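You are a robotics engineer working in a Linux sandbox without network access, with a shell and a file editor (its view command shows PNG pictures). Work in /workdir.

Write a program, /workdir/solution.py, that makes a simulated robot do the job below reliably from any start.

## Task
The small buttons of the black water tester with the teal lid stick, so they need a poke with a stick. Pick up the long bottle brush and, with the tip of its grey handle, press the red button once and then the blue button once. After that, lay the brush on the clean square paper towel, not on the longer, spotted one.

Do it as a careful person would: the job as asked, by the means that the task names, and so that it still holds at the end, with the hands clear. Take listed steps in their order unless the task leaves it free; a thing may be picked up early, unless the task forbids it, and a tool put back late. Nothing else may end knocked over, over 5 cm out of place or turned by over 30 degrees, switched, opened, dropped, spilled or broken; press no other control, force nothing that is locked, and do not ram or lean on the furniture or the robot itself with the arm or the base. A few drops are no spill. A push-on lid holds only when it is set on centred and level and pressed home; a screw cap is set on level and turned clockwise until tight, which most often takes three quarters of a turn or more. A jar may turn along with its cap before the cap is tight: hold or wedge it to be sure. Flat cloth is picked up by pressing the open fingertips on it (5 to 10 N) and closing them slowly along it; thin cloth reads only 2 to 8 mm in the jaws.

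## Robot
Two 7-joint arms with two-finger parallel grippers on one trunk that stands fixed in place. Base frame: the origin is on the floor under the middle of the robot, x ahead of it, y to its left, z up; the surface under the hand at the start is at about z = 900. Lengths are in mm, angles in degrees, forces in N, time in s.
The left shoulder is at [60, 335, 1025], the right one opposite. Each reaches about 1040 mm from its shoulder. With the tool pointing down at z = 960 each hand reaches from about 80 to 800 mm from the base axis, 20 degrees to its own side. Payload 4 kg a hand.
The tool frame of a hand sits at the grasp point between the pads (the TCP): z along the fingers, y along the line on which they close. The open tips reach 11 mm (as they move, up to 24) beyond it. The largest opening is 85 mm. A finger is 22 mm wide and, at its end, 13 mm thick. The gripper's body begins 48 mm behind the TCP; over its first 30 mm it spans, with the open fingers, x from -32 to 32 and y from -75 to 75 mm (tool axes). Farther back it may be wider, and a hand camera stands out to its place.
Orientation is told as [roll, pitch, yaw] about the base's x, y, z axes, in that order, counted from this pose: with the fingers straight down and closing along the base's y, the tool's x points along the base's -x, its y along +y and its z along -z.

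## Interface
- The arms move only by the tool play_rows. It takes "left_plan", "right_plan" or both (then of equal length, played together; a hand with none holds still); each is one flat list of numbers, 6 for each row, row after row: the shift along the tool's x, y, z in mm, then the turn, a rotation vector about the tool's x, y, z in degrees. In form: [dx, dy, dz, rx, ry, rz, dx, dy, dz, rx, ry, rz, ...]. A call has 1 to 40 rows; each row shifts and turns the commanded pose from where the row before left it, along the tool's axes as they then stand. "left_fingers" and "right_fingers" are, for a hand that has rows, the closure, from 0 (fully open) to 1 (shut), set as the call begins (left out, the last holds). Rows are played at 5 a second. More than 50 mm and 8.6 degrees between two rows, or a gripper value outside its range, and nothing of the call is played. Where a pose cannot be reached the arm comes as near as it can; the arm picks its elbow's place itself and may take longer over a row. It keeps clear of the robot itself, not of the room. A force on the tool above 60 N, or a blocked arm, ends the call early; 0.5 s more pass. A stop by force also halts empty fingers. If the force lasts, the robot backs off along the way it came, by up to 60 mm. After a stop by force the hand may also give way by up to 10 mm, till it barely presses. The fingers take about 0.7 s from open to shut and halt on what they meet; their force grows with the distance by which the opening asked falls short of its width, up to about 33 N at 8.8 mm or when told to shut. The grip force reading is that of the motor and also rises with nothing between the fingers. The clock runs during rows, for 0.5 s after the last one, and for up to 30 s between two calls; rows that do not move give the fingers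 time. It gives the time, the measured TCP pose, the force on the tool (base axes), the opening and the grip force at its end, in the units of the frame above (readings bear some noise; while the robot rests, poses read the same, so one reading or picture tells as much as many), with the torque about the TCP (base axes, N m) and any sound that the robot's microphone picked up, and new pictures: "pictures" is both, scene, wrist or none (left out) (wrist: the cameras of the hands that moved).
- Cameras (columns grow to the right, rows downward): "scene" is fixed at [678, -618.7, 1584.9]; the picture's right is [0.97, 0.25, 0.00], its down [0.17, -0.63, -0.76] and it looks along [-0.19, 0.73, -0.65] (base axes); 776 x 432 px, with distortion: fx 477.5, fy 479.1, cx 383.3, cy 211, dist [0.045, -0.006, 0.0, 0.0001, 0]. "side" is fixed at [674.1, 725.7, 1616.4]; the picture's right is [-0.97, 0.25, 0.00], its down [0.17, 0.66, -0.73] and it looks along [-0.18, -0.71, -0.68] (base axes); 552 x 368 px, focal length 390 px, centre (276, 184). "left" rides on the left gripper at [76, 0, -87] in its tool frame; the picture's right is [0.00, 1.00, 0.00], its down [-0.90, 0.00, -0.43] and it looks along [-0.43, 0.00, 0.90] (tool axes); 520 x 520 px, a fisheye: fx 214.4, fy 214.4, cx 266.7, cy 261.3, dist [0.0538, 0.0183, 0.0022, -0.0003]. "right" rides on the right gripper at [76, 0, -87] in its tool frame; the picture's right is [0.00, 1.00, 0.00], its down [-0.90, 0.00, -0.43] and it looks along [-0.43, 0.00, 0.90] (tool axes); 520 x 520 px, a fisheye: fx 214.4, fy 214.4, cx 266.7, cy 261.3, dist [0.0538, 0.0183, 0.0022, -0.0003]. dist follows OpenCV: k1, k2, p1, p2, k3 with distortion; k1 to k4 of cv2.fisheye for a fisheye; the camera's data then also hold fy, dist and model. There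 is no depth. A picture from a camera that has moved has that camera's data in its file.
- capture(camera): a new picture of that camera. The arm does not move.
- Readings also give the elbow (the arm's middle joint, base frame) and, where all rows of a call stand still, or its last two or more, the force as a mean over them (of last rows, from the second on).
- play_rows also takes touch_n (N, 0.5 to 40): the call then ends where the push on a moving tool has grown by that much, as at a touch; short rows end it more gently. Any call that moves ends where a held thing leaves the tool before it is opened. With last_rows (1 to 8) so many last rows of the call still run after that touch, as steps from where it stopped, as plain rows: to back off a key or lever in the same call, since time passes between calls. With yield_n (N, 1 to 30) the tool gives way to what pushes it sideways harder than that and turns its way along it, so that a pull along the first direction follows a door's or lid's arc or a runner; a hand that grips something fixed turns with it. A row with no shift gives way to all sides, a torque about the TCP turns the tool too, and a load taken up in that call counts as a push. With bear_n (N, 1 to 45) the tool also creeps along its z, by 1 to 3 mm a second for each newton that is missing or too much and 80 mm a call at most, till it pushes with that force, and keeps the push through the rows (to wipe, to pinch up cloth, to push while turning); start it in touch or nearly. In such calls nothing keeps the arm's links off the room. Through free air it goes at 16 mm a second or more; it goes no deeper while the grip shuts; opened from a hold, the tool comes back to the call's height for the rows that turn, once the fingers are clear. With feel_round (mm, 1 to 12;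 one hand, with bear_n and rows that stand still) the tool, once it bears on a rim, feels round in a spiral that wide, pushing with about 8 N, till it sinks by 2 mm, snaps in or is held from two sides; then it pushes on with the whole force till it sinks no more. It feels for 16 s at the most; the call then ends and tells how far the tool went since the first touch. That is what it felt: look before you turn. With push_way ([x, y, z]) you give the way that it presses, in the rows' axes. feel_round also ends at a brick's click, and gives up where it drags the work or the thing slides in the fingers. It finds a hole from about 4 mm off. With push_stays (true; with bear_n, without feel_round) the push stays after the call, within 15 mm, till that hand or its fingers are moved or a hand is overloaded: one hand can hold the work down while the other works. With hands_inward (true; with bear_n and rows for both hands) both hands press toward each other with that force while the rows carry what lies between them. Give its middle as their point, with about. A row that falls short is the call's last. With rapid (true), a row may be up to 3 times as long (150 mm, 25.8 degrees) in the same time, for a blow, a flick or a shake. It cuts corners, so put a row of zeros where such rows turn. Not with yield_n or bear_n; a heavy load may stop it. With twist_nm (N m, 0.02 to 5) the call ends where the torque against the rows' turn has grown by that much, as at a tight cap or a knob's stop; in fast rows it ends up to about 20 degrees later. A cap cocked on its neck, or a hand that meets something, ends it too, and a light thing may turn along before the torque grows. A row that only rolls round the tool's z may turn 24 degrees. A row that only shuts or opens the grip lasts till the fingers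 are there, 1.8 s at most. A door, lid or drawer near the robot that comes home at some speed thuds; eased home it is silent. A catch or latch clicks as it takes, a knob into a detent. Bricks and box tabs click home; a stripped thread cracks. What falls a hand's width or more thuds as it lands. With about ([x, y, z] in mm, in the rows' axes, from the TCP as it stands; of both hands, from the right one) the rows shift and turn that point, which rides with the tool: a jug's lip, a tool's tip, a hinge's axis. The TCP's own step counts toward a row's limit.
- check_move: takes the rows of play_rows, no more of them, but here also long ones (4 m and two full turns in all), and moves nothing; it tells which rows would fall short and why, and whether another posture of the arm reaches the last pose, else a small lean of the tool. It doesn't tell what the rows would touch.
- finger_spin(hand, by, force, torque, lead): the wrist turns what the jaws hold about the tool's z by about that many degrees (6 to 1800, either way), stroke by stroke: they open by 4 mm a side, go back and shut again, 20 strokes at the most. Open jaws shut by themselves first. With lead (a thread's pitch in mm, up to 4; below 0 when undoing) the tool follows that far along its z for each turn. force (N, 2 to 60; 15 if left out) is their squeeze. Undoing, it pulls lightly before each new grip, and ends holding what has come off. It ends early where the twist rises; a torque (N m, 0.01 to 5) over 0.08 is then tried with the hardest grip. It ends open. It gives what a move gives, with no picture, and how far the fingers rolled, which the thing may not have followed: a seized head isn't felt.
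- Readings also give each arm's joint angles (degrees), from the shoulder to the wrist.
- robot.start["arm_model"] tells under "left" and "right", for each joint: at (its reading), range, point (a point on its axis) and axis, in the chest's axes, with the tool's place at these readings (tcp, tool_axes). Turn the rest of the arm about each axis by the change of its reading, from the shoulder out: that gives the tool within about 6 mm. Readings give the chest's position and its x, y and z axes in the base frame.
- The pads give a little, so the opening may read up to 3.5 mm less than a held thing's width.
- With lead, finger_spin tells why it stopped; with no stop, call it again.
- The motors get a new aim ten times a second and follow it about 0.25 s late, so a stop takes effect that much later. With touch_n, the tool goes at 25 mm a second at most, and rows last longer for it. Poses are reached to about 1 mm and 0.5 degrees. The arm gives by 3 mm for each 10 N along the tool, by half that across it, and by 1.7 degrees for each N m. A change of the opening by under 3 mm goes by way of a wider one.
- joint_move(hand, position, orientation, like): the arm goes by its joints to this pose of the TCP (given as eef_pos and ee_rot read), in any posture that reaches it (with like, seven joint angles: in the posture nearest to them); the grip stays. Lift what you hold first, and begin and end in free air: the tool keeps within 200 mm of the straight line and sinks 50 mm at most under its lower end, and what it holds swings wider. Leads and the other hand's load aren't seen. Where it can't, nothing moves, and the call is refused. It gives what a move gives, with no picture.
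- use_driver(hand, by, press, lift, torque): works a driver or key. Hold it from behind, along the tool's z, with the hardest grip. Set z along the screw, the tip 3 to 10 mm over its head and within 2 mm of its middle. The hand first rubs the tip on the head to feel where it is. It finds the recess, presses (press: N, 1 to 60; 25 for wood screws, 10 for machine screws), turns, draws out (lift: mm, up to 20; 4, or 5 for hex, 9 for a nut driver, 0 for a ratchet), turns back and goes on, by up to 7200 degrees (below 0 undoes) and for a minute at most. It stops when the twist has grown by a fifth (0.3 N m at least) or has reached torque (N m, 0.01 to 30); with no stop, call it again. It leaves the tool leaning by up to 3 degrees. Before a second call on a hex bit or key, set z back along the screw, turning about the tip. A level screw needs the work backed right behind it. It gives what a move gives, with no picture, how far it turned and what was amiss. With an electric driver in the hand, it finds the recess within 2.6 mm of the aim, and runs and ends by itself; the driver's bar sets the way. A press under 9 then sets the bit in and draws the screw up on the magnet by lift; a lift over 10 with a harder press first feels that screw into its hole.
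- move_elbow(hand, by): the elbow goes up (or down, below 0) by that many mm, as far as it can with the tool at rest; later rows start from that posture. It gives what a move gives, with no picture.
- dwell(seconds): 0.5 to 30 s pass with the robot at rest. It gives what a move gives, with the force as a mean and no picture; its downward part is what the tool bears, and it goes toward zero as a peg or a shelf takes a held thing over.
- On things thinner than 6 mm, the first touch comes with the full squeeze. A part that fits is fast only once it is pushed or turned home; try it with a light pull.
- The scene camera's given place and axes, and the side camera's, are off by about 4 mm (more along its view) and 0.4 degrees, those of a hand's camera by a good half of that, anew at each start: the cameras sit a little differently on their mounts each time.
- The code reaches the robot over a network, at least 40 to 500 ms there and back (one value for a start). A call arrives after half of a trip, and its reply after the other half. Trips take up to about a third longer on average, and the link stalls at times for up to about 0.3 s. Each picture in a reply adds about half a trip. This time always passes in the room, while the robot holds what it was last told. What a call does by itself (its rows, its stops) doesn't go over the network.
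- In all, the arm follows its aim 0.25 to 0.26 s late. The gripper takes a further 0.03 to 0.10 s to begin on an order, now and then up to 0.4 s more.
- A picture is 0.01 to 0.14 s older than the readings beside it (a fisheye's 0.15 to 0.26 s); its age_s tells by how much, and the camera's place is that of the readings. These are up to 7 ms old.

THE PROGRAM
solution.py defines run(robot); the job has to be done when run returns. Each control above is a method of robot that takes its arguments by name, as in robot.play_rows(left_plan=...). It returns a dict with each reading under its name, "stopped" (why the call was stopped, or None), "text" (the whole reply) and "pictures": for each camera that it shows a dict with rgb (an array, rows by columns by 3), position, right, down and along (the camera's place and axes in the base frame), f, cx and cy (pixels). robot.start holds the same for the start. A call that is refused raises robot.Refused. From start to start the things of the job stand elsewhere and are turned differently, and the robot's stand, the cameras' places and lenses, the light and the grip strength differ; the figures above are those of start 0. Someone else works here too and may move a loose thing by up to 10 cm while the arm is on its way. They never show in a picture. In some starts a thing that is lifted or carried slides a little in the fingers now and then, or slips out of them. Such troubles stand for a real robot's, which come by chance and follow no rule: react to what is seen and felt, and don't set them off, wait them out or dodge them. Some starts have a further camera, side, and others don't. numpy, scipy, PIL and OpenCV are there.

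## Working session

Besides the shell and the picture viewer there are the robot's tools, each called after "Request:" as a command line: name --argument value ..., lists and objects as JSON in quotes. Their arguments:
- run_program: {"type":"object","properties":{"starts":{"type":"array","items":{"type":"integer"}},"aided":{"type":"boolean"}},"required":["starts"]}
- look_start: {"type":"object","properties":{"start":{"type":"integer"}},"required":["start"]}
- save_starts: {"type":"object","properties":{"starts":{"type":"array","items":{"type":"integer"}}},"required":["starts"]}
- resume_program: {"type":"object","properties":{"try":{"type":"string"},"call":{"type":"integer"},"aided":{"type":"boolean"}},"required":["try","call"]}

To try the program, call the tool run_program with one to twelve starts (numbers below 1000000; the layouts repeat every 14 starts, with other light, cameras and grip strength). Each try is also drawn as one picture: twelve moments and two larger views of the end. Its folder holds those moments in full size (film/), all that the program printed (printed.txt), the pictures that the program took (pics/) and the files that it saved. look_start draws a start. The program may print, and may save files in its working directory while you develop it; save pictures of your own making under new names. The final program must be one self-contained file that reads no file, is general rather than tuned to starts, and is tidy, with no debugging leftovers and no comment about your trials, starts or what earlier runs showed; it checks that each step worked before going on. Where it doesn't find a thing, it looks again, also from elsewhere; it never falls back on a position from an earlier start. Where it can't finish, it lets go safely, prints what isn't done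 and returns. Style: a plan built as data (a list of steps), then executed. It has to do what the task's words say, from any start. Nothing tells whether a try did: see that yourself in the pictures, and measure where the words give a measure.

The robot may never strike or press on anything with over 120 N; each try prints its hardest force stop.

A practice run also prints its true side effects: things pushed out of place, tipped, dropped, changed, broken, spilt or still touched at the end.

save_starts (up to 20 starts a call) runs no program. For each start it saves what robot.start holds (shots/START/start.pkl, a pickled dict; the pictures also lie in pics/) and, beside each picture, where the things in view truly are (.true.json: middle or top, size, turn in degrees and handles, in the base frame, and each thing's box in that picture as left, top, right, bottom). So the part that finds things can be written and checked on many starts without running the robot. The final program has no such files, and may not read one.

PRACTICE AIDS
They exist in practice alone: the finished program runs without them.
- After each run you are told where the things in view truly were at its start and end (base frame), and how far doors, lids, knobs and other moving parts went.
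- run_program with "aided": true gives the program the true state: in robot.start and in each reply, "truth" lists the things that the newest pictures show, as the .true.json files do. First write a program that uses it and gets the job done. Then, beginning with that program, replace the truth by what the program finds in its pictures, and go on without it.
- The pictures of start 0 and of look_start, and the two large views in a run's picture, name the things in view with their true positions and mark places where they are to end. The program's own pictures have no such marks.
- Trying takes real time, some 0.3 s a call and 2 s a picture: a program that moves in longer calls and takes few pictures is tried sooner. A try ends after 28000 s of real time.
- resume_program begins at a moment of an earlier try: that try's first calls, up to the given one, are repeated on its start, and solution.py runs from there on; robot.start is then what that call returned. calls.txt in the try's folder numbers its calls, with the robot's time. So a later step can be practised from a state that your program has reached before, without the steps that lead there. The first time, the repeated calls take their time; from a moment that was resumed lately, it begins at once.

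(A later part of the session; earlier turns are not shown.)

Request:
run_program --starts '[2,3,4,5,6,7,8,9,10,11,12,13]' --aided true

```text
start 2: the program ran to its end; ended at 140 s after 69 calls; force stops 0; side effects: none; picture: runs/021_start2/film.png
truly, at the start (base frame, mm): bottle brush middle [568.0, -117.0, 932.0], turned 83.0 degrees; power button middle [880.0, 55.0, 966.0], slid to -0.0 (shut 0.0, open 3.0); zero button middle [880.0, 98.0, 966.0], slid to -0.0 (shut 0.0, open 3.0); spare paper towel middle [550.0, 350.0, 900.0]; chlorine comparator middle [728.0, 454.0, 947.0], turned -96.0 degrees
truly, at the end (base frame, mm): bottle brush middle [550.0, 353.0, 933.0], turned -47.0 degrees; power button middle [880.0, 55.0, 966.0], slid to -0.0 (shut 0.0, open 3.0); zero button middle [880.0, 98.0, 966.0], slid to -0.0 (shut 0.0, open 3.0); spare paper towel middle [550.0, 350.0, 900.0]
truly, parts that move: power button slides from 0 (shut) to 3 (open) mm: -0 at the start, -0 to 3 on the way, -0 at the end; zero button slides from 0 (shut) to 3 (open) mm: -0 at the start, -0 to 3 on the way, -0 at the end; top right test bench drawer slides from 0 (shut) to 655 (open) mm: 0 at the start, 0 to 0 on the way, 0 at the end; read button slides from 0 (shut) to 3 (open) mm: -0 at the start, -0 to -0 on the way, -0 at the end; second right test bench drawer slides from 0 (shut) to 655 (open) mm: 0 at the start, 0 to 0 on the way, 0 at the end; photometer lid turns from 0 (shut) to 88 (open) degrees: -0 at the start, -0 to -0 on the way, -0 at the end; left test bench cupboard door turns from 0 (shut) to 94 (open) degrees: 0 at the start, 0 to 0 on the way, 0 at the end
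Setback: the brush is not where it was seen.
Done: both buttons are pressed and the brush lies on the clean towel.

start 3: the program ran to its end; ended at 146 s after 58 calls; force stops 0; side effects: none; picture: runs/021_start3/film.png
truly, at the start (base frame, mm): bottle brush middle [589.0, 140.0, 932.0], turned -159.0 degrees; power button middle [830.0, 55.0, 966.0], slid to -0.0 (shut 0.0, open 3.0); zero button middle [830.0, 98.0, 966.0], slid to -0.0 (shut 0.0, open 3.0); spare paper towel middle [500.0, 350.0, 900.0]; chlorine comparator middle [678.0, 454.0, 947.0], turned -96.0 degrees
truly, at the end (base frame, mm): bottle brush middle [501.0, 354.0, 933.0], turned -46.0 degrees; power button middle [830.0, 55.0, 966.0], slid to -0.0 (shut 0.0, open 3.0); zero button middle [830.0, 98.0, 966.0], slid to -0.0 (shut 0.0, open 3.0); spare paper towel middle [500.0, 350.0, 900.0]; chlorine tablet middle [710.0, -313.0, 911.0], turned -90.0 degrees; tablet tub middle [710.0, -341.0, 930.0], turned -90.0 degrees; pool thermometer middle [730.0, -211.0, 907.0], turned -70.0 degrees
truly, parts that move: power button slides from 0 (shut) to 3 (open) mm: -0 at the start, -0 to 3 on the way, -0 at the end; zero button slides from 0 (shut) to 3 (open) mm: -0 at the start, -0 to 3 on the way, -0 at the end; read button slides from 0 (shut) to 3 (open) mm: -0 at the start, -0 to -0 on the way, -0 at the end; photometer lid turns from 0 (shut) to 88 (open) degrees: -0 at the start, -0 to -0 on the way, -0 at the end; left test bench cupboard door turns from 0 (shut) to 94 (open) degrees: 0 at the start, 0 to 0 on the way, 0 at the end
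Done: both buttons are pressed and the brush lies on the clean towel.

start 4: the program ran to its end; ended at 544 s after 256 calls; force stops 0; side effects: none; picture: runs/021_start4/film.png
truly, at the start (base frame, mm): bottle brush middle [485.0, -58.0, 932.0], turned 115.0 degrees; power button middle [780.0, 155.0, 966.0], slid to -0.0 (shut 0.0, open 3.0); zero button middle [780.0, 198.0, 966.0], slid to -0.0 (shut 0.0, open 3.0); spare paper towel middle [450.0, 450.0, 900.0]; chlorine tablet middle [697.0, -180.0, 911.0], turned -90.0 degrees; pool thermometer middle [745.0, -50.0, 907.0], turned -70.0 degrees; chlorine tablet middle [725.0, -152.0, 911.0], turned -90.0 degrees; tablet tub middle [725.0, -180.0, 930.0], turned -90.0 degrees; read button middle [780.0, 105.0, 966.0], slid to -0.0 (shut 0.0, open 3.0); chlorine tablet middle [725.0, -208.0, 911.0], turned -90.0 degrees; chlorine tablet middle [753.0, -180.0, 911.0], turned -90.0 degrees; chlorine comparator middle [628.0, 554.0, 947.0], turned -96.0 degrees; top right test bench drawer middle [651.0, -63.0, 769.0], slid to 0.0 (shut 0.0, open 655.0)
truly, at the end (base frame, mm): bottle brush middle [474.0, 322.0, 928.0], turned -45.0 degrees; power button middle [780.0, 155.0, 966.0], slid to -0.0 (shut 0.0, open 3.0); zero button middle [780.0, 198.0, 966.0], slid to -0.0 (shut 0.0, open 3.0); spare paper towel middle [449.0, 450.0, 900.0]; chlorine comparator middle [628.0, 554.0, 947.0], turned -96.0 degrees; yellow dropper cap middle [740.0, 440.0, 971.0], turned -85.0 degrees; dpd dye dropper middle [740.0, 440.0, 940.0], turned -85.0 degrees; yellow dropper cap middle [740.0, 510.0, 971.0], turned -82.0 degrees
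truly, parts that move: power button slides from 0 (shut) to 3 (open) mm: -0 at the start, -0 to 3 on the way, -0 at the end; zero button slides from 0 (shut) to 3 (open) mm: -0 at the start, -0 to 3 on the way, -0 at the end; read button slides from 0 (shut) to 3 (open) mm: -0 at the start, -0 to -0 on the way, -0 at the end; top right test bench drawer slides from 0 (shut) to 655 (open) mm: 0 at the start, 0 to 0 on the way, 0 at the end; photometer lid turns from 0 (shut) to 88 (open) degrees: -0 at the start, -0 to -0 on the way, -0 at the end; right test bench cupboard door turns from 0 (shut) to 94 (open) degrees: 0 at the start, 0 to 0 on the way, 0 at the end
Setback: the brush slipped out of the fingers.
Setback: the clean towel is not where it was seen.
Setback: the clean towel is not where it was seen.
Setback: the clean towel is not where it was seen.
Setback: the clean towel is not where it was seen.
Setback: the brush slipped out of the fingers.
Setback: the brush slipped out of the fingers.
Setback: the brush slipped out of the fingers.
Not done: lay the brush on the clean towel.

start 5: the program ran to its end; ended at 564 s after 271 calls; force stops 0; side effects: none; picture: runs/021_start5/film.png
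truly, at the start (base frame, mm): bottle brush middle [455.0, 165.0, 932.0], turned 28.0 degrees; power button middle [780.0, 155.0, 966.0], slid to -0.0 (shut 0.0, open 3.0); zero button middle [780.0, 198.0, 966.0], slid to -0.0 (shut 0.0, open 3.0); spare paper towel middle [450.0, 450.0, 900.0]; pool thermometer middle [680.0, -4.0, 907.0], turned -70.0 degrees; chlorine tablet middle [632.0, -134.0, 911.0], turned -90.0 degrees; chlorine tablet middle [660.0, -106.0, 911.0], turned -90.0 degrees; tablet tub middle [660.0, -134.0, 930.0], turned -90.0 degrees; chlorine comparator middle [628.0, 554.0, 947.0], turned -96.0 degrees; chlorine tablet middle [660.0, -162.0, 911.0], turned -90.0 degrees; chlorine tablet middle [688.0, -134.0, 911.0], turned -90.0 degrees; read button middle [780.0, 105.0, 966.0], slid to -0.0 (shut 0.0, open 3.0); spare sample bottle cap middle [800.0, -124.0, 1023.0], turned -84.0 degrees; yellow dropper cap middle [740.0, 440.0, 971.0], turned -85.0 degrees; yellow dropper cap middle [740.0, 510.0, 971.0], turned -82.0 degrees; spare sample bottle middle [800.0, -124.0, 964.0], turned -84.0 degrees
truly, at the end (base frame, mm): bottle brush middle [492.0, 163.0, 932.0], turned -8.0 degrees; power button middle [780.0, 155.0, 966.0], slid to -0.0 (shut 0.0, open 3.0); zero button middle [780.0, 198.0, 966.0], slid to -0.0 (shut 0.0, open 3.0); spare paper towel middle [450.0, 450.0, 900.0]
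truly, parts that move: power button slides from 0 (shut) to 3 (open) mm: -0 at the start, -0 to 3 on the way, -0 at the end; zero button slides from 0 (shut) to 3 (open) mm: -0 at the start, -0 to 3 on the way, -0 at the end; read button slides from 0 (shut) to 3 (open) mm: -0 at the start, -0 to -0 on the way, -0 at the end; photometer lid turns from 0 (shut) to 88 (open) degrees: -0 at the start, -0 to -0 on the way, -0 at the end; right test bench cupboard door turns from 0 (shut) to 94 (open) degrees: 0 at the start, 0 to 0 on the way, 0 at the end
Setback: the clean towel is not where it was seen.
Setback: the clean towel is not where it was seen.
Setback: the clean towel is not where it was seen.
Setback: the clean towel is not where it was seen.
Setback: the clean towel is not where it was seen.
Setback: the clean towel is not where it was seen.
Setback: the clean towel is not where it was seen.
Setback: the clean towel is not where it was seen.
Not done: lay the brush on the clean towel.

start 6: the program ran to its end; ended at 118 s after 52 calls; force stops 0; side effects: none; picture: runs/021_start6/film.png
truly, at the start (base frame, mm): bottle brush middle [519.0, 183.0, 932.0], turned -21.0 degrees; power button middle [830.0, 105.0, 966.0], slid to -0.0 (shut 0.0, open 3.0); zero button middle [830.0, 148.0, 966.0], slid to -0.0 (shut 0.0, open 3.0); spare paper towel middle [500.0, 400.0, 900.0]; pool thermometer middle [704.0, -100.0, 907.0], turned -70.0 degrees; chlorine tablet middle [656.0, -230.0, 911.0], turned -90.0 degrees; tablet tub middle [684.0, -230.0, 930.0], turned -90.0 degrees; chlorine comparator middle [678.0, 504.0, 947.0], turned -96.0 degrees; chlorine tablet middle [684.0, -258.0, 911.0], turned -90.0 degrees; chlorine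 tablet middle [712.0, -230.0, 911.0], turned -90.0 degrees
truly, at the end (base frame, mm): bottle brush middle [501.0, 405.0, 933.0], turned -46.0 degrees; power button middle [830.0, 105.0, 966.0], slid to -0.0 (shut 0.0, open 3.0); zero button middle [830.0, 148.0, 966.0], slid to -0.0 (shut 0.0, open 3.0); spare paper towel middle [500.0, 400.0, 900.0]; chlorine tablet middle [656.0, -230.0, 911.0], turned -90.0 degrees; tablet tub middle [684.0, -230.0, 930.0], turned -90.0 degrees; chlorine tablet middle [684.0, -202.0, 911.0], turned -90.0 degrees; chlorine tablet middle [684.0, -258.0, 911.0], turned -90.0 degrees; chlorine tablet middle [712.0, -230.0, 911.0], turned -90.0 degrees; pool thermometer middle [704.0, -100.0, 907.0], turned -70.0 degrees
truly, parts that move: power button slides from 0 (shut) to 3 (open) mm: -0 at the start, -0 to 3 on the way, -0 at the end; zero button slides from 0 (shut) to 3 (open) mm: -0 at the start, -0 to 3 on the way, -0 at the end; read button slides from 0 (shut) to 3 (open) mm: -0 at the start, -0 to -0 on the way, -0 at the end; photometer lid turns from 0 (shut) to 88 (open) degrees: -0 at the start, -0 to -0 on the way, -0 at the end; left test bench cupboard door turns from 0 (shut) to 94 (open) degrees: 0 at the start, 0 to 0 on the way, 0 at the end
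Done: both buttons are pressed and the brush lies on the clean towel.

start 7: the program ran to its end; ended at 125 s after 58 calls; force stops 0; side effects: none; picture: runs/021_start7/film.png
truly, at the start (base frame, mm): bottle brush middle [543.0, 133.0, 932.0], turned 173.0 degrees; power button middle [830.0, 55.0, 966.0], slid to -0.0 (shut 0.0, open 3.0); zero button middle [830.0, 98.0, 966.0], slid to -0.0 (shut 0.0, open 3.0); spare paper towel middle [500.0, 350.0, 900.0]; pool thermometer middle [730.0, -178.0, 907.0], turned -70.0 degrees; tablet tub middle [710.0, -308.0, 930.0], turned -90.0 degrees; chlorine tablet middle [710.0, -336.0, 911.0], turned -90.0 degrees; read button middle [830.0, 5.0, 966.0], slid to -0.0 (shut 0.0, open 3.0); top right test bench drawer middle [701.0, -163.0, 769.0], slid to 0.0 (shut 0.0, open 655.0); chlorine comparator middle [678.0, 454.0, 947.0], turned -96.0 degrees
truly, at the end (base frame, mm): bottle brush middle [492.0, 345.0, 931.0], turned -45.0 degrees; power button middle [830.0, 55.0, 966.0], slid to -0.0 (shut 0.0, open 3.0); zero button middle [830.0, 98.0, 966.0], slid to -0.0 (shut 0.0, open 3.0); spare paper towel middle [500.0, 350.0, 900.0]; chlorine tablet middle [710.0, -280.0, 911.0], turned -90.0 degrees; tablet tub middle [710.0, -308.0, 930.0], turned -90.0 degrees; pool thermometer middle [730.0, -178.0, 907.0], turned -70.0 degrees; chlorine tablet middle [710.0, -336.0, 911.0], turned -90.0 degrees
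truly, parts that move: power button slides from 0 (shut) to 3 (open) mm: -0 at the start, -0 to 3 on the way, -0 at the end; zero button slides from 0 (shut) to 3 (open) mm: -0 at the start, -0 to 3 on the way, -0 at the end; read button slides from 0 (shut) to 3 (open) mm: -0 at the start, -0 to -0 on the way, -0 at the end; top right test bench drawer slides from 0 (shut) to 655 (open) mm: 0 at the start, 0 to 0 on the way, 0 at the end; photometer lid turns from 0 (shut) to 88 (open) degrees: -0 at the start, -0 to -0 on the way, -0 at the end; left test bench cupboard door turns from 0 (shut) to 94 (open) degrees: 0 at the start, 0 to 0 on the way, 0 at the end
The red button clicked, but the display did not change.
The blue button clicked, but the display did not change.
Done: both buttons are pressed and the brush lies on the clean towel.

start 8: the program ran to its end; ended at 110 s after 56 calls; force stops 0; side effects: none; picture: runs/021_start8/film.png
truly, at the start (base frame, mm): bottle brush middle [570.0, 185.0, 932.0], turned 11.0 degrees; power button middle [880.0, 105.0, 966.0], slid to -0.0 (shut 0.0, open 3.0); zero button middle [880.0, 148.0, 966.0], slid to -0.0 (shut 0.0, open 3.0); spare paper towel middle [550.0, 400.0, 900.0]; chlorine comparator middle [728.0, 504.0, 947.0], turned -96.0 degrees; yellow dropper cap middle [840.0, 460.0, 971.0], turned -82.0 degrees; yellow dropper cap middle [840.0, 390.0, 971.0], turned -85.0 degrees; red dropper cap middle [840.0, 530.0, 971.0], turned -79.0 degrees; dpd buffer dropper middle [840.0, 460.0, 940.0], turned -82.0 degrees; dpd dye dropper middle [840.0, 390.0, 940.0], turned -85.0 degrees; phenol red dropper middle [840.0, 530.0, 940.0], turned -79.0 degrees
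truly, at the end (base frame, mm): bottle brush middle [550.0, 404.0, 933.0], turned -46.0 degrees; power button middle [880.0, 105.0, 966.0], slid to -0.0 (shut 0.0, open 3.0); zero button middle [880.0, 148.0, 966.0], slid to -0.0 (shut 0.0, open 3.0); spare paper towel middle [550.0, 400.0, 900.0]; chlorine tablet middle [732.0, -188.0, 911.0], turned -90.0 degrees
truly, parts that move: power button slides from 0 (shut) to 3 (open) mm: -0 at the start, -0 to 3 on the way, -0 at the end; zero button slides from 0 (shut) to 3 (open) mm: -0 at the start, -0 to 3 on the way, -0 at the end; read button slides from 0 (shut) to 3 (open) mm: -0 at the start, -0 to -0 on the way, -0 at the end; photometer lid turns from 0 (shut) to 88 (open) degrees: -0 at the start, -0 to -0 on the way, -0 at the end; top right test bench drawer slides from 0 (shut) to 655 (open) mm: 0 at the start, 0 to 0 on the way, 0 at the end; right test bench cupboard door turns from 0 (shut) to 94 (open) degrees: 0 at the start, 0 to 0 on the way, 0 at the end; left test bench cupboard door turns from 0 (shut) to 94 (open) degrees: 0 at the start, 0 to 0 on the way, 0 at the end
Done: both buttons are pressed and the brush lies on the clean towel.

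start 9: the program ran to its end; ended at 515 s after 268 calls; force stops 0; side effects: none; picture: runs/021_start9/film.png
truly, at the start (base frame, mm): bottle brush middle [469.0, -58.0, 932.0], turned 102.0 degrees; power button middle [780.0, 105.0, 966.0], slid to -0.0 (shut 0.0, open 3.0); zero button middle [780.0, 148.0, 966.0], slid to -0.0 (shut 0.0, open 3.0); spare paper towel middle [450.0, 400.0, 900.0]; chlorine tablet middle [589.0, -230.0, 911.0], turned -90.0 degrees; pool thermometer middle [637.0, -100.0, 907.0], turned -70.0 degrees; chlorine tablet middle [617.0, -202.0, 911.0], turned -90.0 degrees; tablet tub middle [617.0, -230.0, 930.0], turned -90.0 degrees; chlorine tablet middle [617.0, -258.0, 911.0], turned -90.0 degrees; chlorine tablet middle [645.0, -230.0, 911.0], turned -90.0 degrees; spare sample bottle cap middle [757.0, -220.0, 1023.0], turned -84.0 degrees
truly, at the end (base frame, mm): bottle brush middle [495.0, 102.0, 925.0], turned -5.0 degrees; power button middle [780.0, 105.0, 966.0], slid to -0.0 (shut 0.0, open 3.0); zero button middle [780.0, 148.0, 966.0], slid to -0.0 (shut 0.0, open 3.0); spare paper towel middle [450.0, 400.0, 900.0]
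truly, parts that move: power button slides from 0 (shut) to 3 (open) mm: -0 at the start, -0 to 3 on the way, -0 at the end; zero button slides from 0 (shut) to 3 (open) mm: -0 at the start, -0 to 3 on the way, -0 at the end; read button slides from 0 (shut) to 3 (open) mm: -0 at the start, -0 to -0 on the way, -0 at the end; photometer lid turns from 0 (shut) to 88 (open) degrees: -0 at the start, -0 to -0 on the way, -0 at the end; right test bench cupboard door turns from 0 (shut) to 94 (open) degrees: 0 at the start, 0 to 0 on the way, 0 at the end
Setback: the clean towel is not where it was seen.
Setback: the clean towel is not where it was seen.
Setback: the clean towel is not where it was seen.
Setback: the clean towel is not where it was seen.
Setback: the clean towel is not where it was seen.
Setback: the clean towel is not where it was seen.
Setback: the clean towel is not where it was seen.
Setback: the clean towel is not where it was seen.
Not done: lay the brush on the clean towel.

start 10: the program ran to its end; ended at 127 s after 58 calls; force stops 0; side effects: none; picture: runs/021_start10/film.png
truly, at the start (base frame, mm): bottle brush middle [410.0, 12.0, 932.0], turned -84.0 degrees; power button middle [780.0, 55.0, 966.0], slid to -0.0 (shut 0.0, open 3.0); zero button middle [780.0, 98.0, 966.0], slid to -0.0 (shut 0.0, open 3.0); spare paper towel middle [450.0, 350.0, 900.0]; chlorine comparator middle [628.0, 454.0, 947.0], turned -96.0 degrees; yellow dropper cap middle [740.0, 340.0, 971.0], turned -85.0 degrees; yellow dropper cap middle [740.0, 410.0, 971.0], turned -82.0 degrees; dpd dye dropper middle [740.0, 340.0, 940.0], turned -85.0 degrees; pool thermometer middle [743.0, -150.0, 907.0], turned -70.0 degrees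; read button middle [780.0, 5.0, 966.0], slid to -0.0 (shut 0.0, open 3.0); chlorine tablet middle [695.0, -280.0, 911.0], turned -90.0 degrees
truly, at the end (base frame, mm): bottle brush middle [450.0, 353.0, 933.0], turned -46.0 degrees; power button middle [780.0, 55.0, 966.0], slid to -0.0 (shut 0.0, open 3.0); zero button middle [780.0, 98.0, 966.0], slid to -0.0 (shut 0.0, open 3.0); spare paper towel middle [450.0, 350.0, 900.0]; chlorine tablet middle [695.0, -280.0, 911.0], turned -90.0 degrees; chlorine comparator middle [628.0, 454.0, 947.0], turned -96.0 degrees; tablet tub middle [723.0, -280.0, 930.0], turned -90.0 degrees; chlorine tablet middle [723.0, -252.0, 911.0], turned -90.0 degrees; yellow dropper cap middle [740.0, 340.0, 971.0], turned -85.0 degrees
truly, parts that move: power button slides from 0 (shut) to 3 (open) mm: -0 at the start, -0 to 3 on the way, -0 at the end; zero button slides from 0 (shut) to 3 (open) mm: -0 at the start, -0 to 3 on the way, -0 at the end; read button slides from 0 (shut) to 3 (open) mm: -0 at the start, -0 to -0 on the way, -0 at the end; photometer lid turns from 0 (shut) to 88 (open) degrees: -0 at the start, -0 to -0 on the way, -0 at the end; left test bench cupboard door turns from 0 (shut) to 94 (open) degrees: 0 at the start, 0 to 0 on the way, 0 at the end
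Done: both buttons are pressed and the brush lies on the clean towel.

start 11: the program ran to its end; ended at 128 s after 58 calls; force stops 0; side effects: none; picture: runs/021_start11/film.png
truly, at the start (base frame, mm): bottle brush middle [518.0, -93.0, 932.0], turned -162.0 degrees; power button middle [830.0, 55.0, 966.0], slid to -0.0 (shut 0.0, open 3.0); zero button middle [830.0, 98.0, 966.0], slid to -0.0 (shut 0.0, open 3.0); spare paper towel middle [500.0, 350.0, 900.0]; tablet tub middle [760.0, -280.0, 930.0], turned -90.0 degrees; pool thermometer middle [780.0, -150.0, 907.0], turned -70.0 degrees; chlorine tablet middle [760.0, -308.0, 911.0], turned -90.0 degrees; chlorine tablet middle [788.0, -280.0, 911.0], turned -90.0 degrees; top right test bench drawer middle [701.0, -163.0, 769.0], slid to 0.0 (shut 0.0, open 655.0)
truly, at the end (base frame, mm): bottle brush middle [501.0, 356.0, 933.0], turned -47.0 degrees; power button middle [830.0, 55.0, 966.0], slid to -0.0 (shut 0.0, open 3.0); zero button middle [830.0, 98.0, 966.0], slid to -0.0 (shut 0.0, open 3.0); spare paper towel middle [500.0, 350.0, 900.0]
truly, parts that move: power button slides from 0 (shut) to 3 (open) mm: -0 at the start, -0 to 3 on the way, -0 at the end; zero button slides from 0 (shut) to 3 (open) mm: -0 at the start, -0 to 3 on the way, -0 at the end; top right test bench drawer slides from 0 (shut) to 655 (open) mm: 0 at the start, 0 to 0 on the way, 0 at the end; read button slides from 0 (shut) to 3 (open) mm: -0 at the start, -0 to -0 on the way, -0 at the end; photometer lid turns from 0 (shut) to 88 (open) degrees: -0 at the start, -0 to -0 on the way, -0 at the end; left test bench cupboard door turns from 0 (shut) to 94 (open) degrees: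 0 at the start, 0 to 0 on the way, 0 at the end
Done: both buttons are pressed and the brush lies on the clean towel.

start 12: the program ran to its end; ended at 132 s after 59 calls; force stops 0; side effects: none; picture: runs/021_start12/film.png
truly, at the start (base frame, mm): bottle brush middle [652.0, 56.0, 932.0], turned -7.0 degrees; power button middle [880.0, 55.0, 966.0], slid to -0.0 (shut 0.0, open 3.0); zero button middle [880.0, 98.0, 966.0], slid to -0.0 (shut 0.0, open 3.0); spare paper towel middle [550.0, 350.0, 900.0]
truly, at the end (base frame, mm): bottle brush middle [566.0, 365.0, 932.0], turned -45.0 degrees; power button middle [880.0, 55.0, 966.0], slid to -0.0 (shut 0.0, open 3.0); zero button middle [880.0, 98.0, 966.0], slid to -0.0 (shut 0.0, open 3.0); spare paper towel middle [550.0, 350.0, 900.0]; tablet tub middle [693.0, -280.0, 930.0], turned -90.0 degrees; chlorine tablet middle [693.0, -252.0, 911.0], turned -90.0 degrees; chlorine tablet middle [693.0, -308.0, 911.0], turned -90.0 degrees; pool thermometer middle [713.0, -150.0, 907.0], turned -70.0 degrees; chlorine tablet middle [721.0, -280.0, 911.0], turned -90.0 degrees
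truly, parts that move: power button slides from 0 (shut) to 3 (open) mm: -0 at the start, -0 to 3 on the way, -0 at the end; zero button slides from 0 (shut) to 3 (open) mm: -0 at the start, -0 to 3 on the way, -0 at the end; read button slides from 0 (shut) to 3 (open) mm: -0 at the start, -0 to -0 on the way, -0 at the end; photometer lid turns from 0 (shut) to 88 (open) degrees: -0 at the start, -0 to -0 on the way, -0 at the end; top right test bench drawer slides from 0 (shut) to 655 (open) mm: 0 at the start, 0 to 0 on the way, 0 at the end; left test bench cupboard door turns from 0 (shut) to 94 (open) degrees: 0 at the start, 0 to 0 on the way, 0 at the end
Done: both buttons are pressed and the brush lies on the clean towel.

start 13: the program ran to its end; ended at 172 s after 87 calls; force stops 0; side effects: none; picture: runs/021_start13/film.png
truly, at the start (base frame, mm): bottle brush middle [583.0, -4.0, 932.0], turned -168.0 degrees; power button middle [830.0, 105.0, 966.0], slid to -0.0 (shut 0.0, open 3.0); zero button middle [830.0, 148.0, 966.0], slid to -0.0 (shut 0.0, open 3.0); spare paper towel middle [500.0, 400.0, 900.0]; pool thermometer middle [730.0, -138.0, 907.0], turned -70.0 degrees; chlorine tablet middle [682.0, -268.0, 911.0], turned -90.0 degrees; chlorine tablet middle [710.0, -240.0, 911.0], turned -90.0 degrees; tablet tub middle [710.0, -268.0, 930.0], turned -90.0 degrees; chlorine tablet middle [710.0, -296.0, 911.0], turned -90.0 degrees; chlorine tablet middle [738.0, -268.0, 911.0], turned -90.0 degrees; read button middle [830.0, 55.0, 966.0], slid to -0.0 (shut 0.0, open 3.0); top right test bench drawer middle [701.0, -113.0, 769.0], slid to 0.0 (shut 0.0, open 655.0); spare sample bottle cap middle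 [850.0, -258.0, 1023.0], turned -84.0 degrees; chlorine comparator middle [678.0, 504.0, 947.0], turned -96.0 degrees
truly, at the end (base frame, mm): bottle brush middle [501.0, 399.0, 933.0], turned -47.0 degrees; power button middle [830.0, 105.0, 966.0], slid to -0.0 (shut 0.0, open 3.0); zero button middle [830.0, 148.0, 966.0], slid to -0.0 (shut 0.0, open 3.0); spare paper towel middle [500.0, 400.0, 900.0]; chlorine tablet middle [682.0, -268.0, 911.0], turned -90.0 degrees; tablet tub middle [710.0, -268.0, 930.0], turned -90.0 degrees; chlorine tablet middle [710.0, -240.0, 911.0], turned -90.0 degrees; chlorine tablet middle [710.0, -296.0, 911.0], turned -90.0 degrees; pool thermometer middle [730.0, -138.0, 907.0], turned -70.0 degrees
truly, parts that move: power button slides from 0 (shut) to 3 (open) mm: -0 at the start, -0 to 3 on the way, -0 at the end; zero button slides from 0 (shut) to 3 (open) mm: -0 at the start, -0 to 3 on the way, -0 at the end; read button slides from 0 (shut) to 3 (open) mm: -0 at the start, -0 to -0 on the way, -0 at the end; top right test bench drawer slides from 0 (shut) to 655 (open) mm: 0 at the start, 0 to 0 on the way, 0 at the end; photometer lid turns from 0 (shut) to 88 (open) degrees: -0 at the start, -0 to -0 on the way, -0 at the end; right test bench cupboard door turns from 0 (shut) to 94 (open) degrees: 0 at the start, 0 to 0 on the way, 0 at the end; left test bench cupboard door turns from 0 (shut) to 94 (open) degrees: 0 at the start, 0 to 0 on the way, 0 at the end
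Setback: the clean towel is not where it was seen.
Done: both buttons are pressed and the brush lies on the clean towel.
```

```bash
cd /workdir; ls; ls src; wc -l src/*; ls runs | tail -30
```

```text
a.txt
b.txt
build.py
crutch.py
data.py
e1.py
e10.py
e11.py
e12.py
e13.py
e2.py
e3.py
e4.py
e5.py
e6.py
e7.py
e8.py
e9.py
e9h.py
geo.py
hd.py
kin.py
lib0.py
m0.png
m1.png
m2.png
mont.py
pics
runs
sheet.py
shim.py
shots
solution.py
src
start0
t1.py
t10.py
t11.py
t12.py
t13.py
t14.py
t15.py
t16.py
t17.py
t18.py
t19.py
t2.py
t3.py
t4.py
t5.py
t6.py
t7.py
t8.py
t9.py
tab.py
vis.py
z.png
z.py
z2.png
a_head.py
b_view.py
c_brush.py
d_things.py
f_arm.py
g_job.py
  110 src/a_head.py
  143 src/b_view.py
  170 src/c_brush.py
   67 src/d_things.py
  157 src/f_arm.py
  234 src/g_job.py
  881 total
004_start9
005_start13
006_start13
007_start13
008_start13
009_start13
010_start13
011_start13
012_start13
013_start4
014_start4
015_start4
016_start4
017_start4
018_start13
019_start13
020_start0
020_start1
021_start10
021_start11
021_start12
021_start13
021_start2
021_start3
021_start4
021_start5
021_start6
021_start7
021_start8
021_start9
```

```bash
cd /workdir; cat src/a_head.py src/b_view.py src/c_brush.py
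```

```text
"""Press the water tester's red and blue buttons with the bottle brush, then lay it on the clean towel.

The left hand holds the brush by its handle, with the hand camera on the bristles' side. The
right hand serves as a movable camera, and fetches the brush where the left cannot reach it.
Lengths are in mm, angles in degrees, forces in N; places are in the base frame.
"""
from collections.abc import Callable
from contextlib import suppress
from dataclasses import dataclass, replace
from functools import cached_property
from itertools import product

import cv2
import numpy as np
from scipy import ndimage
from scipy.spatial.transform import Rotation

UP = np.array([0.0, 0.0, 1.0])
COUNTER_Z = 900.0
WORK_AREA = ((240.0, 1000.0), (-480.0, 720.0))

# The brush, measured along its axis from the tip of the handle.
HANDLE_PROFILE = ((0, 3, 8, 15, 35, 55, 80, 107), (0, 6.5, 9.5, 10.8, 12, 12, 10.6, 7.5))
HANDLE_LENGTH = 107.0
WIRE_END = 200.0
BRUSH_LENGTH = 330.0
BRISTLE_RADIUS = 30.0
GRIP_AT = 67.0
REST_TIP_HEIGHT = 8.7
REST_SLOPE = 4.8

# The tester and the towel.
BUTTON_HEIGHT = 69.0
BUTTON_MIDDLE = 2.5
RED_TO_BLUE = 43.0
RED_TO_GREEN = 50.0
RED_TO_LID = (76.0, 83.0, 42.0)
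RED_TO_DISPLAY = 78.0
TOWEL_SIDE = 220.0

# The robot.
SHOULDER = (60.0, 335.0, 1025.0)
SHOULDER_TO_WRIST = 695.0
WRIST_TO_TCP = 309.5
FULL_OPENING = 85.0
RELEASE_OPENING = 47.0
STRIP_END = (11.0, 47.4, -26.5)
GRIP_DEPTH = 13.2
HOVER = 130.0
CARRY_Z = 1040.0
CLEAR_Z = 1110.0
ATTEMPTS = 8


class Setback(Exception):
    """A step did not work; it may do so after a fresh look and a fresh grip."""


def unit(vector):
    return vector / np.linalg.norm(vector, axis=-1, keepdims=True)


def wrap(angle):
    return (angle + 180.0) % 360.0 - 180.0


def direction(heading, slope=0.0):
    """Unit vector(s) with this compass heading that rise by slope."""
    heading, slope = np.broadcast_arrays(np.radians(heading), np.radians(slope))
    return np.stack([np.cos(heading) * np.cos(slope), np.sin(heading) * np.cos(slope), np.sin(slope)], -1)


def heading_of(vector):
    return float(np.degrees(np.arctan2(vector[1], vector[0])))


def ramp(value, zero, one):
    return np.clip((value - zero) / (one - zero), 0.0, 1.0)


def steps(reach, step):
    return np.arange(-reach, reach + step / 2, step)


def plane(area, z, step):
    """Grid of points at height z; rows run along x, columns along y."""
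    x, y = np.meshgrid(np.arange(*area[0], step), np.arange(*area[1], step), indexing="ij")
    return np.stack([x, y, np.full_like(x, z)], -1)


def around(point, reach):
    return (point[0] - reach, point[0] + reach), (point[1] - reach, point[1] + reach)


def peak(score, places):
    """The place with the highest score, and that score."""
    cell = np.unravel_index(np.argmax(score), score.shape)
    return places[cell], float(score[cell])


@dataclass
class Spot:
    """A level frame of reference: the top of the red button, or the middle of the towel."""
    origin: np.ndarray
    heading: float
    score: float = 0.0

    def at(self, offset):
        """The place(s) that lie so far ahead, to the left and up."""
        return self.origin + np.asarray(offset) @ np.array([direction(self.heading), direction(self.heading + 90), UP])
# ---------------------------------------------------------------- pictures

def blur(image, sigma):
    return cv2.GaussianBlur(image, (0, 0), sigma)


def gradient_spread(image, sigma):
    """Strength of the local gradients along their weakest and their strongest direction."""
    dx, dy = (cv2.Sobel(image, cv2.CV_32F, *order) / 8 for order in ((1, 0), (0, 1)))
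    xx, xy, yy = (blur(part, sigma) for part in (dx * dx, dx * dy, dy * dy))
    mean, swing = (xx + yy) / 2, np.hypot((xx - yy) / 2, xy)
    return np.sqrt(np.maximum(mean - swing, 0.0)), np.sqrt(mean + swing)


class View:
    """One picture with its camera. For a hand camera, opening tells where the fingers hide it."""

    CAMERA_IN_TOOL = np.array([76.0, 0.0, -87.0])
    CAMERA_AXES_IN_TOOL = np.array([[0.0, 1.0, 0.0], [-0.903, 0.0, -0.429], [-0.429, 0.0, 0.903]])

    def __init__(self, picture, opening=None, mount_offset=(0.0, 0.0, 0.0)):
        self.rgb = np.ascontiguousarray(picture["rgb"], np.uint8)
        self.axes = np.array([picture[name] for name in ("right", "down", "along")], float)
        self.tool_axes = self.axes.T @ self.CAMERA_AXES_IN_TOOL
        self.position = picture["position"] + self.tool_axes @ mount_offset
        self.focal = np.array([picture["f"], picture.get("fy", picture["f"])], float)
        self.centre = np.array([picture["cx"], picture["cy"]], float)
        self.fisheye = picture.get("model") == "fisheye"
        self.dist = np.array(picture.get("dist", np.zeros(5)), float)
        self.opening = opening

    def _bend(self, radius):
        """Lens model: distance from the picture's centre for an angle (fisheye) or its tangent."""
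        k, square = self.dist, radius * radius
        terms = k[:4] if self.fisheye else (k[0], k[1], k[4])
        return radius * np.polyval([*terms[::-1], 1.0], square)

    def project(self, points):
        local = (np.asarray(points) - self.position) @ self.axes.T
        off_axis = np.hypot(local[..., 0], local[..., 1]) + 1e-9
        angle = np.arctan2(off_axis, local[..., 2])
        radius = self._bend(np.minimum(angle, 1.6) if self.fisheye else np.tan(np.minimum(angle, 1.1)))
        return self.centre + self.focal * local[..., :2] * (radius / off_axis)[..., None]

    def _local_rays(self, pixels):
        offset = (np.asarray(pixels, float) - self.centre) / self.focal
        radius = np.linalg.norm(offset, axis=-1, keepdims=True) + 1e-9
        table = np.linspace(0.0, 1.7, 400)
        angle = np.interp(radius, self._bend(table), table if self.fisheye else np.arctan(table))
        return np.concatenate([offset / radius * np.sin(angle), np.cos(angle)], -1)

    def rays(self, pixels):
        return self._local_rays(pixels) @ self.axes

    def on_level(self, pixels, z):
        rays = self.rays(pixels)
        return self.position + rays * (z - self.position[2]) / np.minimum(rays[..., 2:], -1e-3)

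    def pixel_size(self, point):
        return float(np.linalg.norm(point - self.position) / self.focal[0])

    def sample(self, image, points):
        """Values of an image of this view at a two-dimensional array of points; 0 outside it."""
        pixels = self.project(points).astype(np.float32)
        return cv2.remap(image, pixels[..., 0], pixels[..., 1], cv2.INTER_LINEAR)

    @cached_property
    def clear(self):
        """1 where the picture shows the room rather than the lens rim or the camera's own hand."""
        clear = np.ones(self.rgb.shape[:2], bool)
        if self.opening is not None:
            rows, columns = np.indices(clear.shape)
            rays = self._local_rays(np.stack([columns, rows], -1)) @ self.CAMERA_AXES_IN_TOOL
            reach = rays / np.maximum(-rays[..., :1], 1e-3)
            near, far = (self.CAMERA_IN_TOOL + reach * (self.CAMERA_IN_TOOL[0] - x) for x in (12.0, -12.0))
            beside = (np.abs(far[..., 1]) > self.opening / 2 - 2.0) & (np.abs(near[..., 1]) < 80.0)
            fingers = beside & (near[..., 2] < 22.0 - 1.2 * (np.abs(near[..., 1]) - self.opening / 2 - 18.0).clip(0))
            lens = np.hypot(columns - self.centre[0], rows - self.centre[1]) < 0.49 * len(clear)
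            clear = lens & ~fingers & (near[..., 2] > -46.0)
        return clear.astype(np.float32)

    @cached_property
    def tones(self):
        """Log brightness, blueness and greenness; their differences do not depend on the light."""
        red, green, blue = cv2.split(np.log(self.rgb.astype(np.float32) + 8.0))
        return cv2.merge([(red + green + blue) / 3, blue - red, green - (red + blue) / 2])

    @cached_property
    def speckle(self):
        """Log strength of the texture that runs all ways; straight edges and shading have none."""
        return np.log(gradient_spread(self.tones[..., 0], 1.3)[0] + 0.001)

    @cached_property
    def contrast(self):
        """Brightness, blueness, greenness and speckle of each pixel against the counter near it."""
        cues = np.dstack([blur(self.tones, 1.0), self.speckle])
        points = plane(((380.0, 850.0), (-250.0, 500.0)), COUNTER_Z, 10.0)
        seen = self.sample(cues, points)[self.sample(self.clear, points) > 0.99]
        usual = np.median(seen if len(seen) else cues.reshape(-1, 4), axis=0)
        weight = (np.abs(cues - usual) < (0.35, 0.1, 0.05, 0.8)).all(-1) * self.clear
        total, share = (cv2.blur(cv2.blur(part, (45, 45)), (45, 45))
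                        for part in ((cues - usual) * weight[..., None], weight))
        return cues - usual - total / (share[..., None] + 0.01)

    @cached_property
    def handle_like(self):
        """0 to 1: smooth, about as bright as the counter and a little bluer."""
        bright, blue, green, speckle = cv2.split(self.contrast)
        grey = (ramp(bright, -0.9, -0.65) * ramp(bright, 0.36, 0.24)
                * ramp(blue, 0.3, 0.22) * ramp(np.abs(green), 0.09, 0.06))
        bluer, smoother = ramp(blue, 0.005, 0.04), ramp(speckle, -0.15, -0.7)
        return (self.clear * grey * (bluer + smoother + 2 * bluer * smoother) / 4).astype(np.float32)

    @cached_property
    def bare(self):
        """0 to 1: looks like the counter, a soft shadow on it or white paper."""
        bright, blue, green, _ = cv2.split(blur(self.contrast, 1.0))
        colourless = ramp(np.abs(blue), 0.1, 0.05) + ramp(bright, 0.15, 0.3) * ramp(np.abs(blue), 0.22, 0.15)
        return (self.clear * ramp(bright, -0.6, -0.35) * np.minimum(colourless, 1.0)
                * ramp(np.abs(green), 0.06, 0.035)).astype(np.float32)

    @cached_property
    def paper(self):
        """0 to 1: white, even in a shadow, and smooth."""
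        bright, blue, green, speckle = cv2.split(self.contrast)
        white = ramp(bright, -0.1, 0.08) * ramp(np.abs(blue), 0.25, 0.18) * ramp(np.abs(green), 0.08, 0.05)
        return (self.clear * white * ramp(speckle, -0.3, -0.9)).astype(np.float32)


def mount_offset(view):
    """How far a hand camera sits from its nominal place, told by the light strips on the open fingers."""
    strip = blur(np.pad(np.ones((48, 20), np.float32), ((0, 12), (10, 10))), 2.0)
    ends = []
    for side in (-1, 1):
        y, z = np.meshgrid(side * STRIP_END[1] + steps(14.0, 0.25), STRIP_END[2] + np.arange(22.0, -13.0, -0.25))
        from_camera = np.dstack([np.full_like(y, STRIP_END[0]), y, z]) - view.CAMERA_IN_TOOL
        image = view.sample(view.tones, view.position + from_camera @ view.tool_axes.T)[..., 0]
        end, match = peak(cv2.matchTemplate(image, strip, cv2.TM_CCOEFF_NORMED), from_camera[48:, 20:])
        if match < 0.8:
            return np.zeros(3)
        ends.append(end)
    scale = 2 * STRIP_END[1] / (ends[1][1] - ends[0][1])
    return (STRIP_END[0], 0.0, STRIP_END[2]) - scale * np.mean(ends, 0) - view.CAMERA_IN_TOOL
# ---------------------------------------------------------------- finding the brush

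@dataclass
class Brush:
    """The handle's tip, the unit axis from there to the bristles, and how well a picture fitted."""
    tip: np.ndarray
    axis: np.ndarray
    score: float = 0.0

    def at(self, length):
        return self.tip + length * self.axis

    @property
    def heading(self):
        return heading_of(self.axis)

    @property
    def middle(self):
        return self.at(BRUSH_LENGTH / 2)


def lying(point, length, heading):
    """A brush at rest on the counter with the part at this length over the point."""
    axis = direction(heading, REST_SLOPE)
    tip = point - length * axis
    return Brush(np.array([tip[0], tip[1], COUNTER_Z + REST_TIP_HEIGHT]), axis)


def outline_pieces():
    """Short pieces of the handle's outline as (length, offset) points, just inside and outside."""
    inner, outer = [], []
    for side in (-1, 1):
        for start in np.arange(10.0, 100.0, 16.0):
            length = np.linspace(start + 1, start + 15, 6)
            radius = np.interp(length, *HANDLE_PROFILE)
            inner.append(np.c_[length, side * (radius - 1.8)])
            outer.append(np.c_[length, side * (radius + 1.8)])
        angle = np.radians(np.linspace(8, 65, 6))
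        rim = np.c_[-np.cos(angle), side * np.sin(angle)]
        inner.append((10.0, 0.0) + 8.0 * rim)
        outer.append((10.0, 0.0) + 12.0 * rim)
        offset = side * np.linspace(3.5, 6.5, 6)
        inner.append(np.c_[np.full(6, HANDLE_LENGTH - 3), offset])
        outer.append(np.c_[np.full(6, HANDLE_LENGTH + 3), offset])
    return np.array([inner, outer])


def lattice(lengths, offsets):
    return np.stack(np.meshgrid(lengths, offsets, indexing="ij"), -1)


OUTLINE = outline_pieces()
WIRE = lattice(np.linspace(HANDLE_LENGTH + 6, WIRE_END - 4, 32), (-6.0, -1.3, 0.0, 1.3, 6.0))
CORE = lattice(np.linspace(18, 100, 12), (-5.0, 0.0, 5.0))
FLANKS = lattice(np.linspace(18, 100, 12), (-21.0, -16.0, 16.0, 21.0))
HELD_WEIGHTS = np.tile([1.0, 1.0, 0.5, 0.0, 0.5, 1.0, 2.0, 2.0], 2) / 16
TONE_WEIGHTS = np.array([1.0, 2.0, 2.0], np.float32)


class Guesses:
    """Many guesses at the brush's pose, rated together against one view."""

    def __init__(self, view, tips, axes):
        self.view, self.tips, self.axes = view, tips, axes
        self.across = unit(np.cross(axes, tips - view.position))

    def read(self, image, marks):
        """Image values at (length, offset) marks, offsets being taken across the line of sight."""
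        flat = marks.reshape(-1, 2)
        points = self.tips[:, None] + flat[:, :1] * self.axes[:, None] + flat[:, 1:] * self.across[:, None]
        return self.view.sample(image, points).reshape(len(points), *marks.shape[:-1], -1)

    def edges(self):
        """0 to 1 for each piece of the outline."""
        inner, outer = np.moveaxis(self.read(self.view.tones, OUTLINE).mean(3), 1, 0)
        seen = self.read(self.view.clear, OUTLINE[1, :, 3])[..., 0]
        return seen * np.tanh(np.linalg.norm((inner - outer) * TONE_WEIGHTS, axis=-1) / 0.2)

    def wire(self):
        """0 to 1: a thin line that differs from both its sides."""
        profile = self.read(self.view.tones, WIRE).reshape(len(self.tips), 4, -1, 5, 3).mean(2) * TONE_WEIGHTS
        left, right = (np.linalg.norm(profile[:, :, 1:4] - profile[:, :, [side]], axis=-1) for side in (0, 4))
        seen = self.read(self.view.clear, WIRE[4::8, 2])[..., 0]
        return (seen * np.tanh(np.minimum(left, right).mean(-1) / 0.15)).mean(1)

    def body(self):
        """Up to 1: handle-like inside the outline and not beside it."""
        core, flanks = (self.read(self.view.handle_like, marks).mean((1, 2, 3)) for marks in (CORE, FLANKS))
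        return core - flanks

    def best(self, scores):
        index = int(np.argmax(scores))
        return Brush(self.tips[index], self.axes[index], float(scores[index]))


def fit_lying(view, brush):
    """The best fitting pose on the counter near a guess."""
    for grid in ((steps(40.0, 4.0), steps(15.0, 3.0), steps(8.0, 2.0)),
                 (steps(3.0, 1.0), steps(2.0, 1.0), steps(1.5, 0.5))):
        along, aside, turned = (part.ravel() for part in np.meshgrid(*grid))
        axes = direction(brush.heading + turned, REST_SLOPE)
        grips = (brush.at(GRIP_AT) + along[:, None] * direction(brush.heading)
                 + aside[:, None] * direction(brush.heading + 90))
        guesses = Guesses(view, grips - GRIP_AT * axes, axes)
        brush = guesses.best(0.45 * guesses.body() + 0.35 * guesses.edges().mean(1) + 0.2 * guesses.wire())
    return brush


def fit_held(view, brush, closing_axis):
    """The best fitting pose near a guess, for a brush that can only slide and turn between the pads."""
    for grid in ((steps(24.0, 2.0), steps(12.0, 1.5), steps(18.0, 1.5)),
                 (steps(2.0, 0.5), steps(1.5, 0.5), steps(1.5, 0.25))):
        along, aside, turned = (part.reshape(-1, 1) for part in np.meshgrid(*grid))
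        across = np.cross(closing_axis, brush.axis)
        axes = np.cos(np.radians(turned)) * brush.axis + np.sin(np.radians(turned)) * across
        guesses = Guesses(view, brush.at(GRIP_AT) + along * brush.axis + aside * across - GRIP_AT * axes, axes)
        brush = guesses.best(0.75 * guesses.edges() @ HELD_WEIGHTS + 0.25 * guesses.wire())
    return brush


def bristle_map(view, area):
    """0 to 1 on a 2 mm grid: colourless, and coarser than the counter in all directions."""
    points = plane(area, COUNTER_Z + BRISTLE_RADIUS, 2.0)
    seen = view.sample(view.clear, points) > 0.99
    weakest, strongest = gradient_spread(blur(view.sample(view.tones, points)[..., 0], 1.1), 3.0)
    coarse = np.log(weakest + 0.0005)
    filled = np.where(seen, coarse, np.median(coarse[seen]) if seen.any() else 0.0)
    usual = cv2.resize(ndimage.percentile_filter(filled[::6, ::6], 40, 15), coarse.shape[::-1])
    bright, blue, green, _ = cv2.split(np.abs(blur(view.sample(view.contrast, points), 2.5)))
    colourless = ramp(bright, 0.55, 0.4) * ramp(blue, 0.1, 0.06) * ramp(green, 0.05, 0.03)
    return seen * colourless * ramp(coarse - usual, 0.2, 0.7) * ramp(weakest / (strongest + 1e-6), 0.3, 0.5)


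def merged_maps(views, area):
    """How handle-like, bristle-like and bare the area looks from above, on a 4 mm grid."""
    low, high = (plane(area, COUNTER_Z + height, 4.0) for height in (13.0, BRISTLE_RADIUS))
    totals = sum(np.dstack([view.sample(view.handle_like, low), bristle_map(view, area)[::2, ::2],
                            view.sample(view.bare, low)]) for view in views)
    counts = sum(np.dstack([view.sample(view.clear, points) for points in (low, high, low)]) for view in views)
    return (totals / np.maximum(counts, 1.0)).astype(np.float32)


def band_mean(image, first, last, inner, outer):
    """For a handle's tip at each cell of a 4 mm grid: the mean between two lengths and two offsets."""
    offset = np.abs(steps(40.0, 4.0))[None]
    across = (offset >= inner) & (offset <= outer)
    bands = cv2.blur(cv2.filter2D(image, -1, across / across.sum()), (1, (last - first) // 4))
    return np.roll(bands, -((first + last) // 8), axis=0)


def turned_maps(maps, area, headings):
    """For each heading: places on a 4 mm grid whose rows run that way, and the maps' values there."""
    corner, size = np.min(area, 1), np.ptp(area, 1)
    grid = plane(around((0.0, 0.0), np.linalg.norm(size) / 2), 0.0, 4.0)
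    for heading in headings:
        places = Spot(np.append(corner + size / 2, COUNTER_Z), heading).at(grid)
        cells = ((places[..., :2] - corner) / 4.0).astype(np.float32)
        yield heading, places, cv2.remap(maps, cells[..., 1], cells[..., 0], cv2.INTER_LINEAR)


def spot_brush(views, area=WORK_AREA):
    """The pose with most of a handle, on bare ground, and of bristles in line with it."""
    found = []
    for heading, tips, maps in turned_maps(merged_maps(views, area), area, np.arange(-180.0, 180.0, 5.0)):
        handle, bristles, bare = cv2.split(maps)
        bar = (band_mean(handle, 10, 100, 0, 6) - 1.5 * band_mean(handle, 10, 100, 18, 30)).clip(0)
        tuft = (band_mean(bristles, 205, 315, 0, 22) - band_mean(bristles, 120, 190, 0, 22) / 2).clip(0)
        tip, score = peak((bar + 0.3 * tuft + 3 * bar * tuft) * band_mean(bare, 0, 180, 18, 38) ** 2, tips)
        found.append(replace(lying(tip, 0.0, heading), score=score))
    return max(found, key=lambda brush: brush.score)
```

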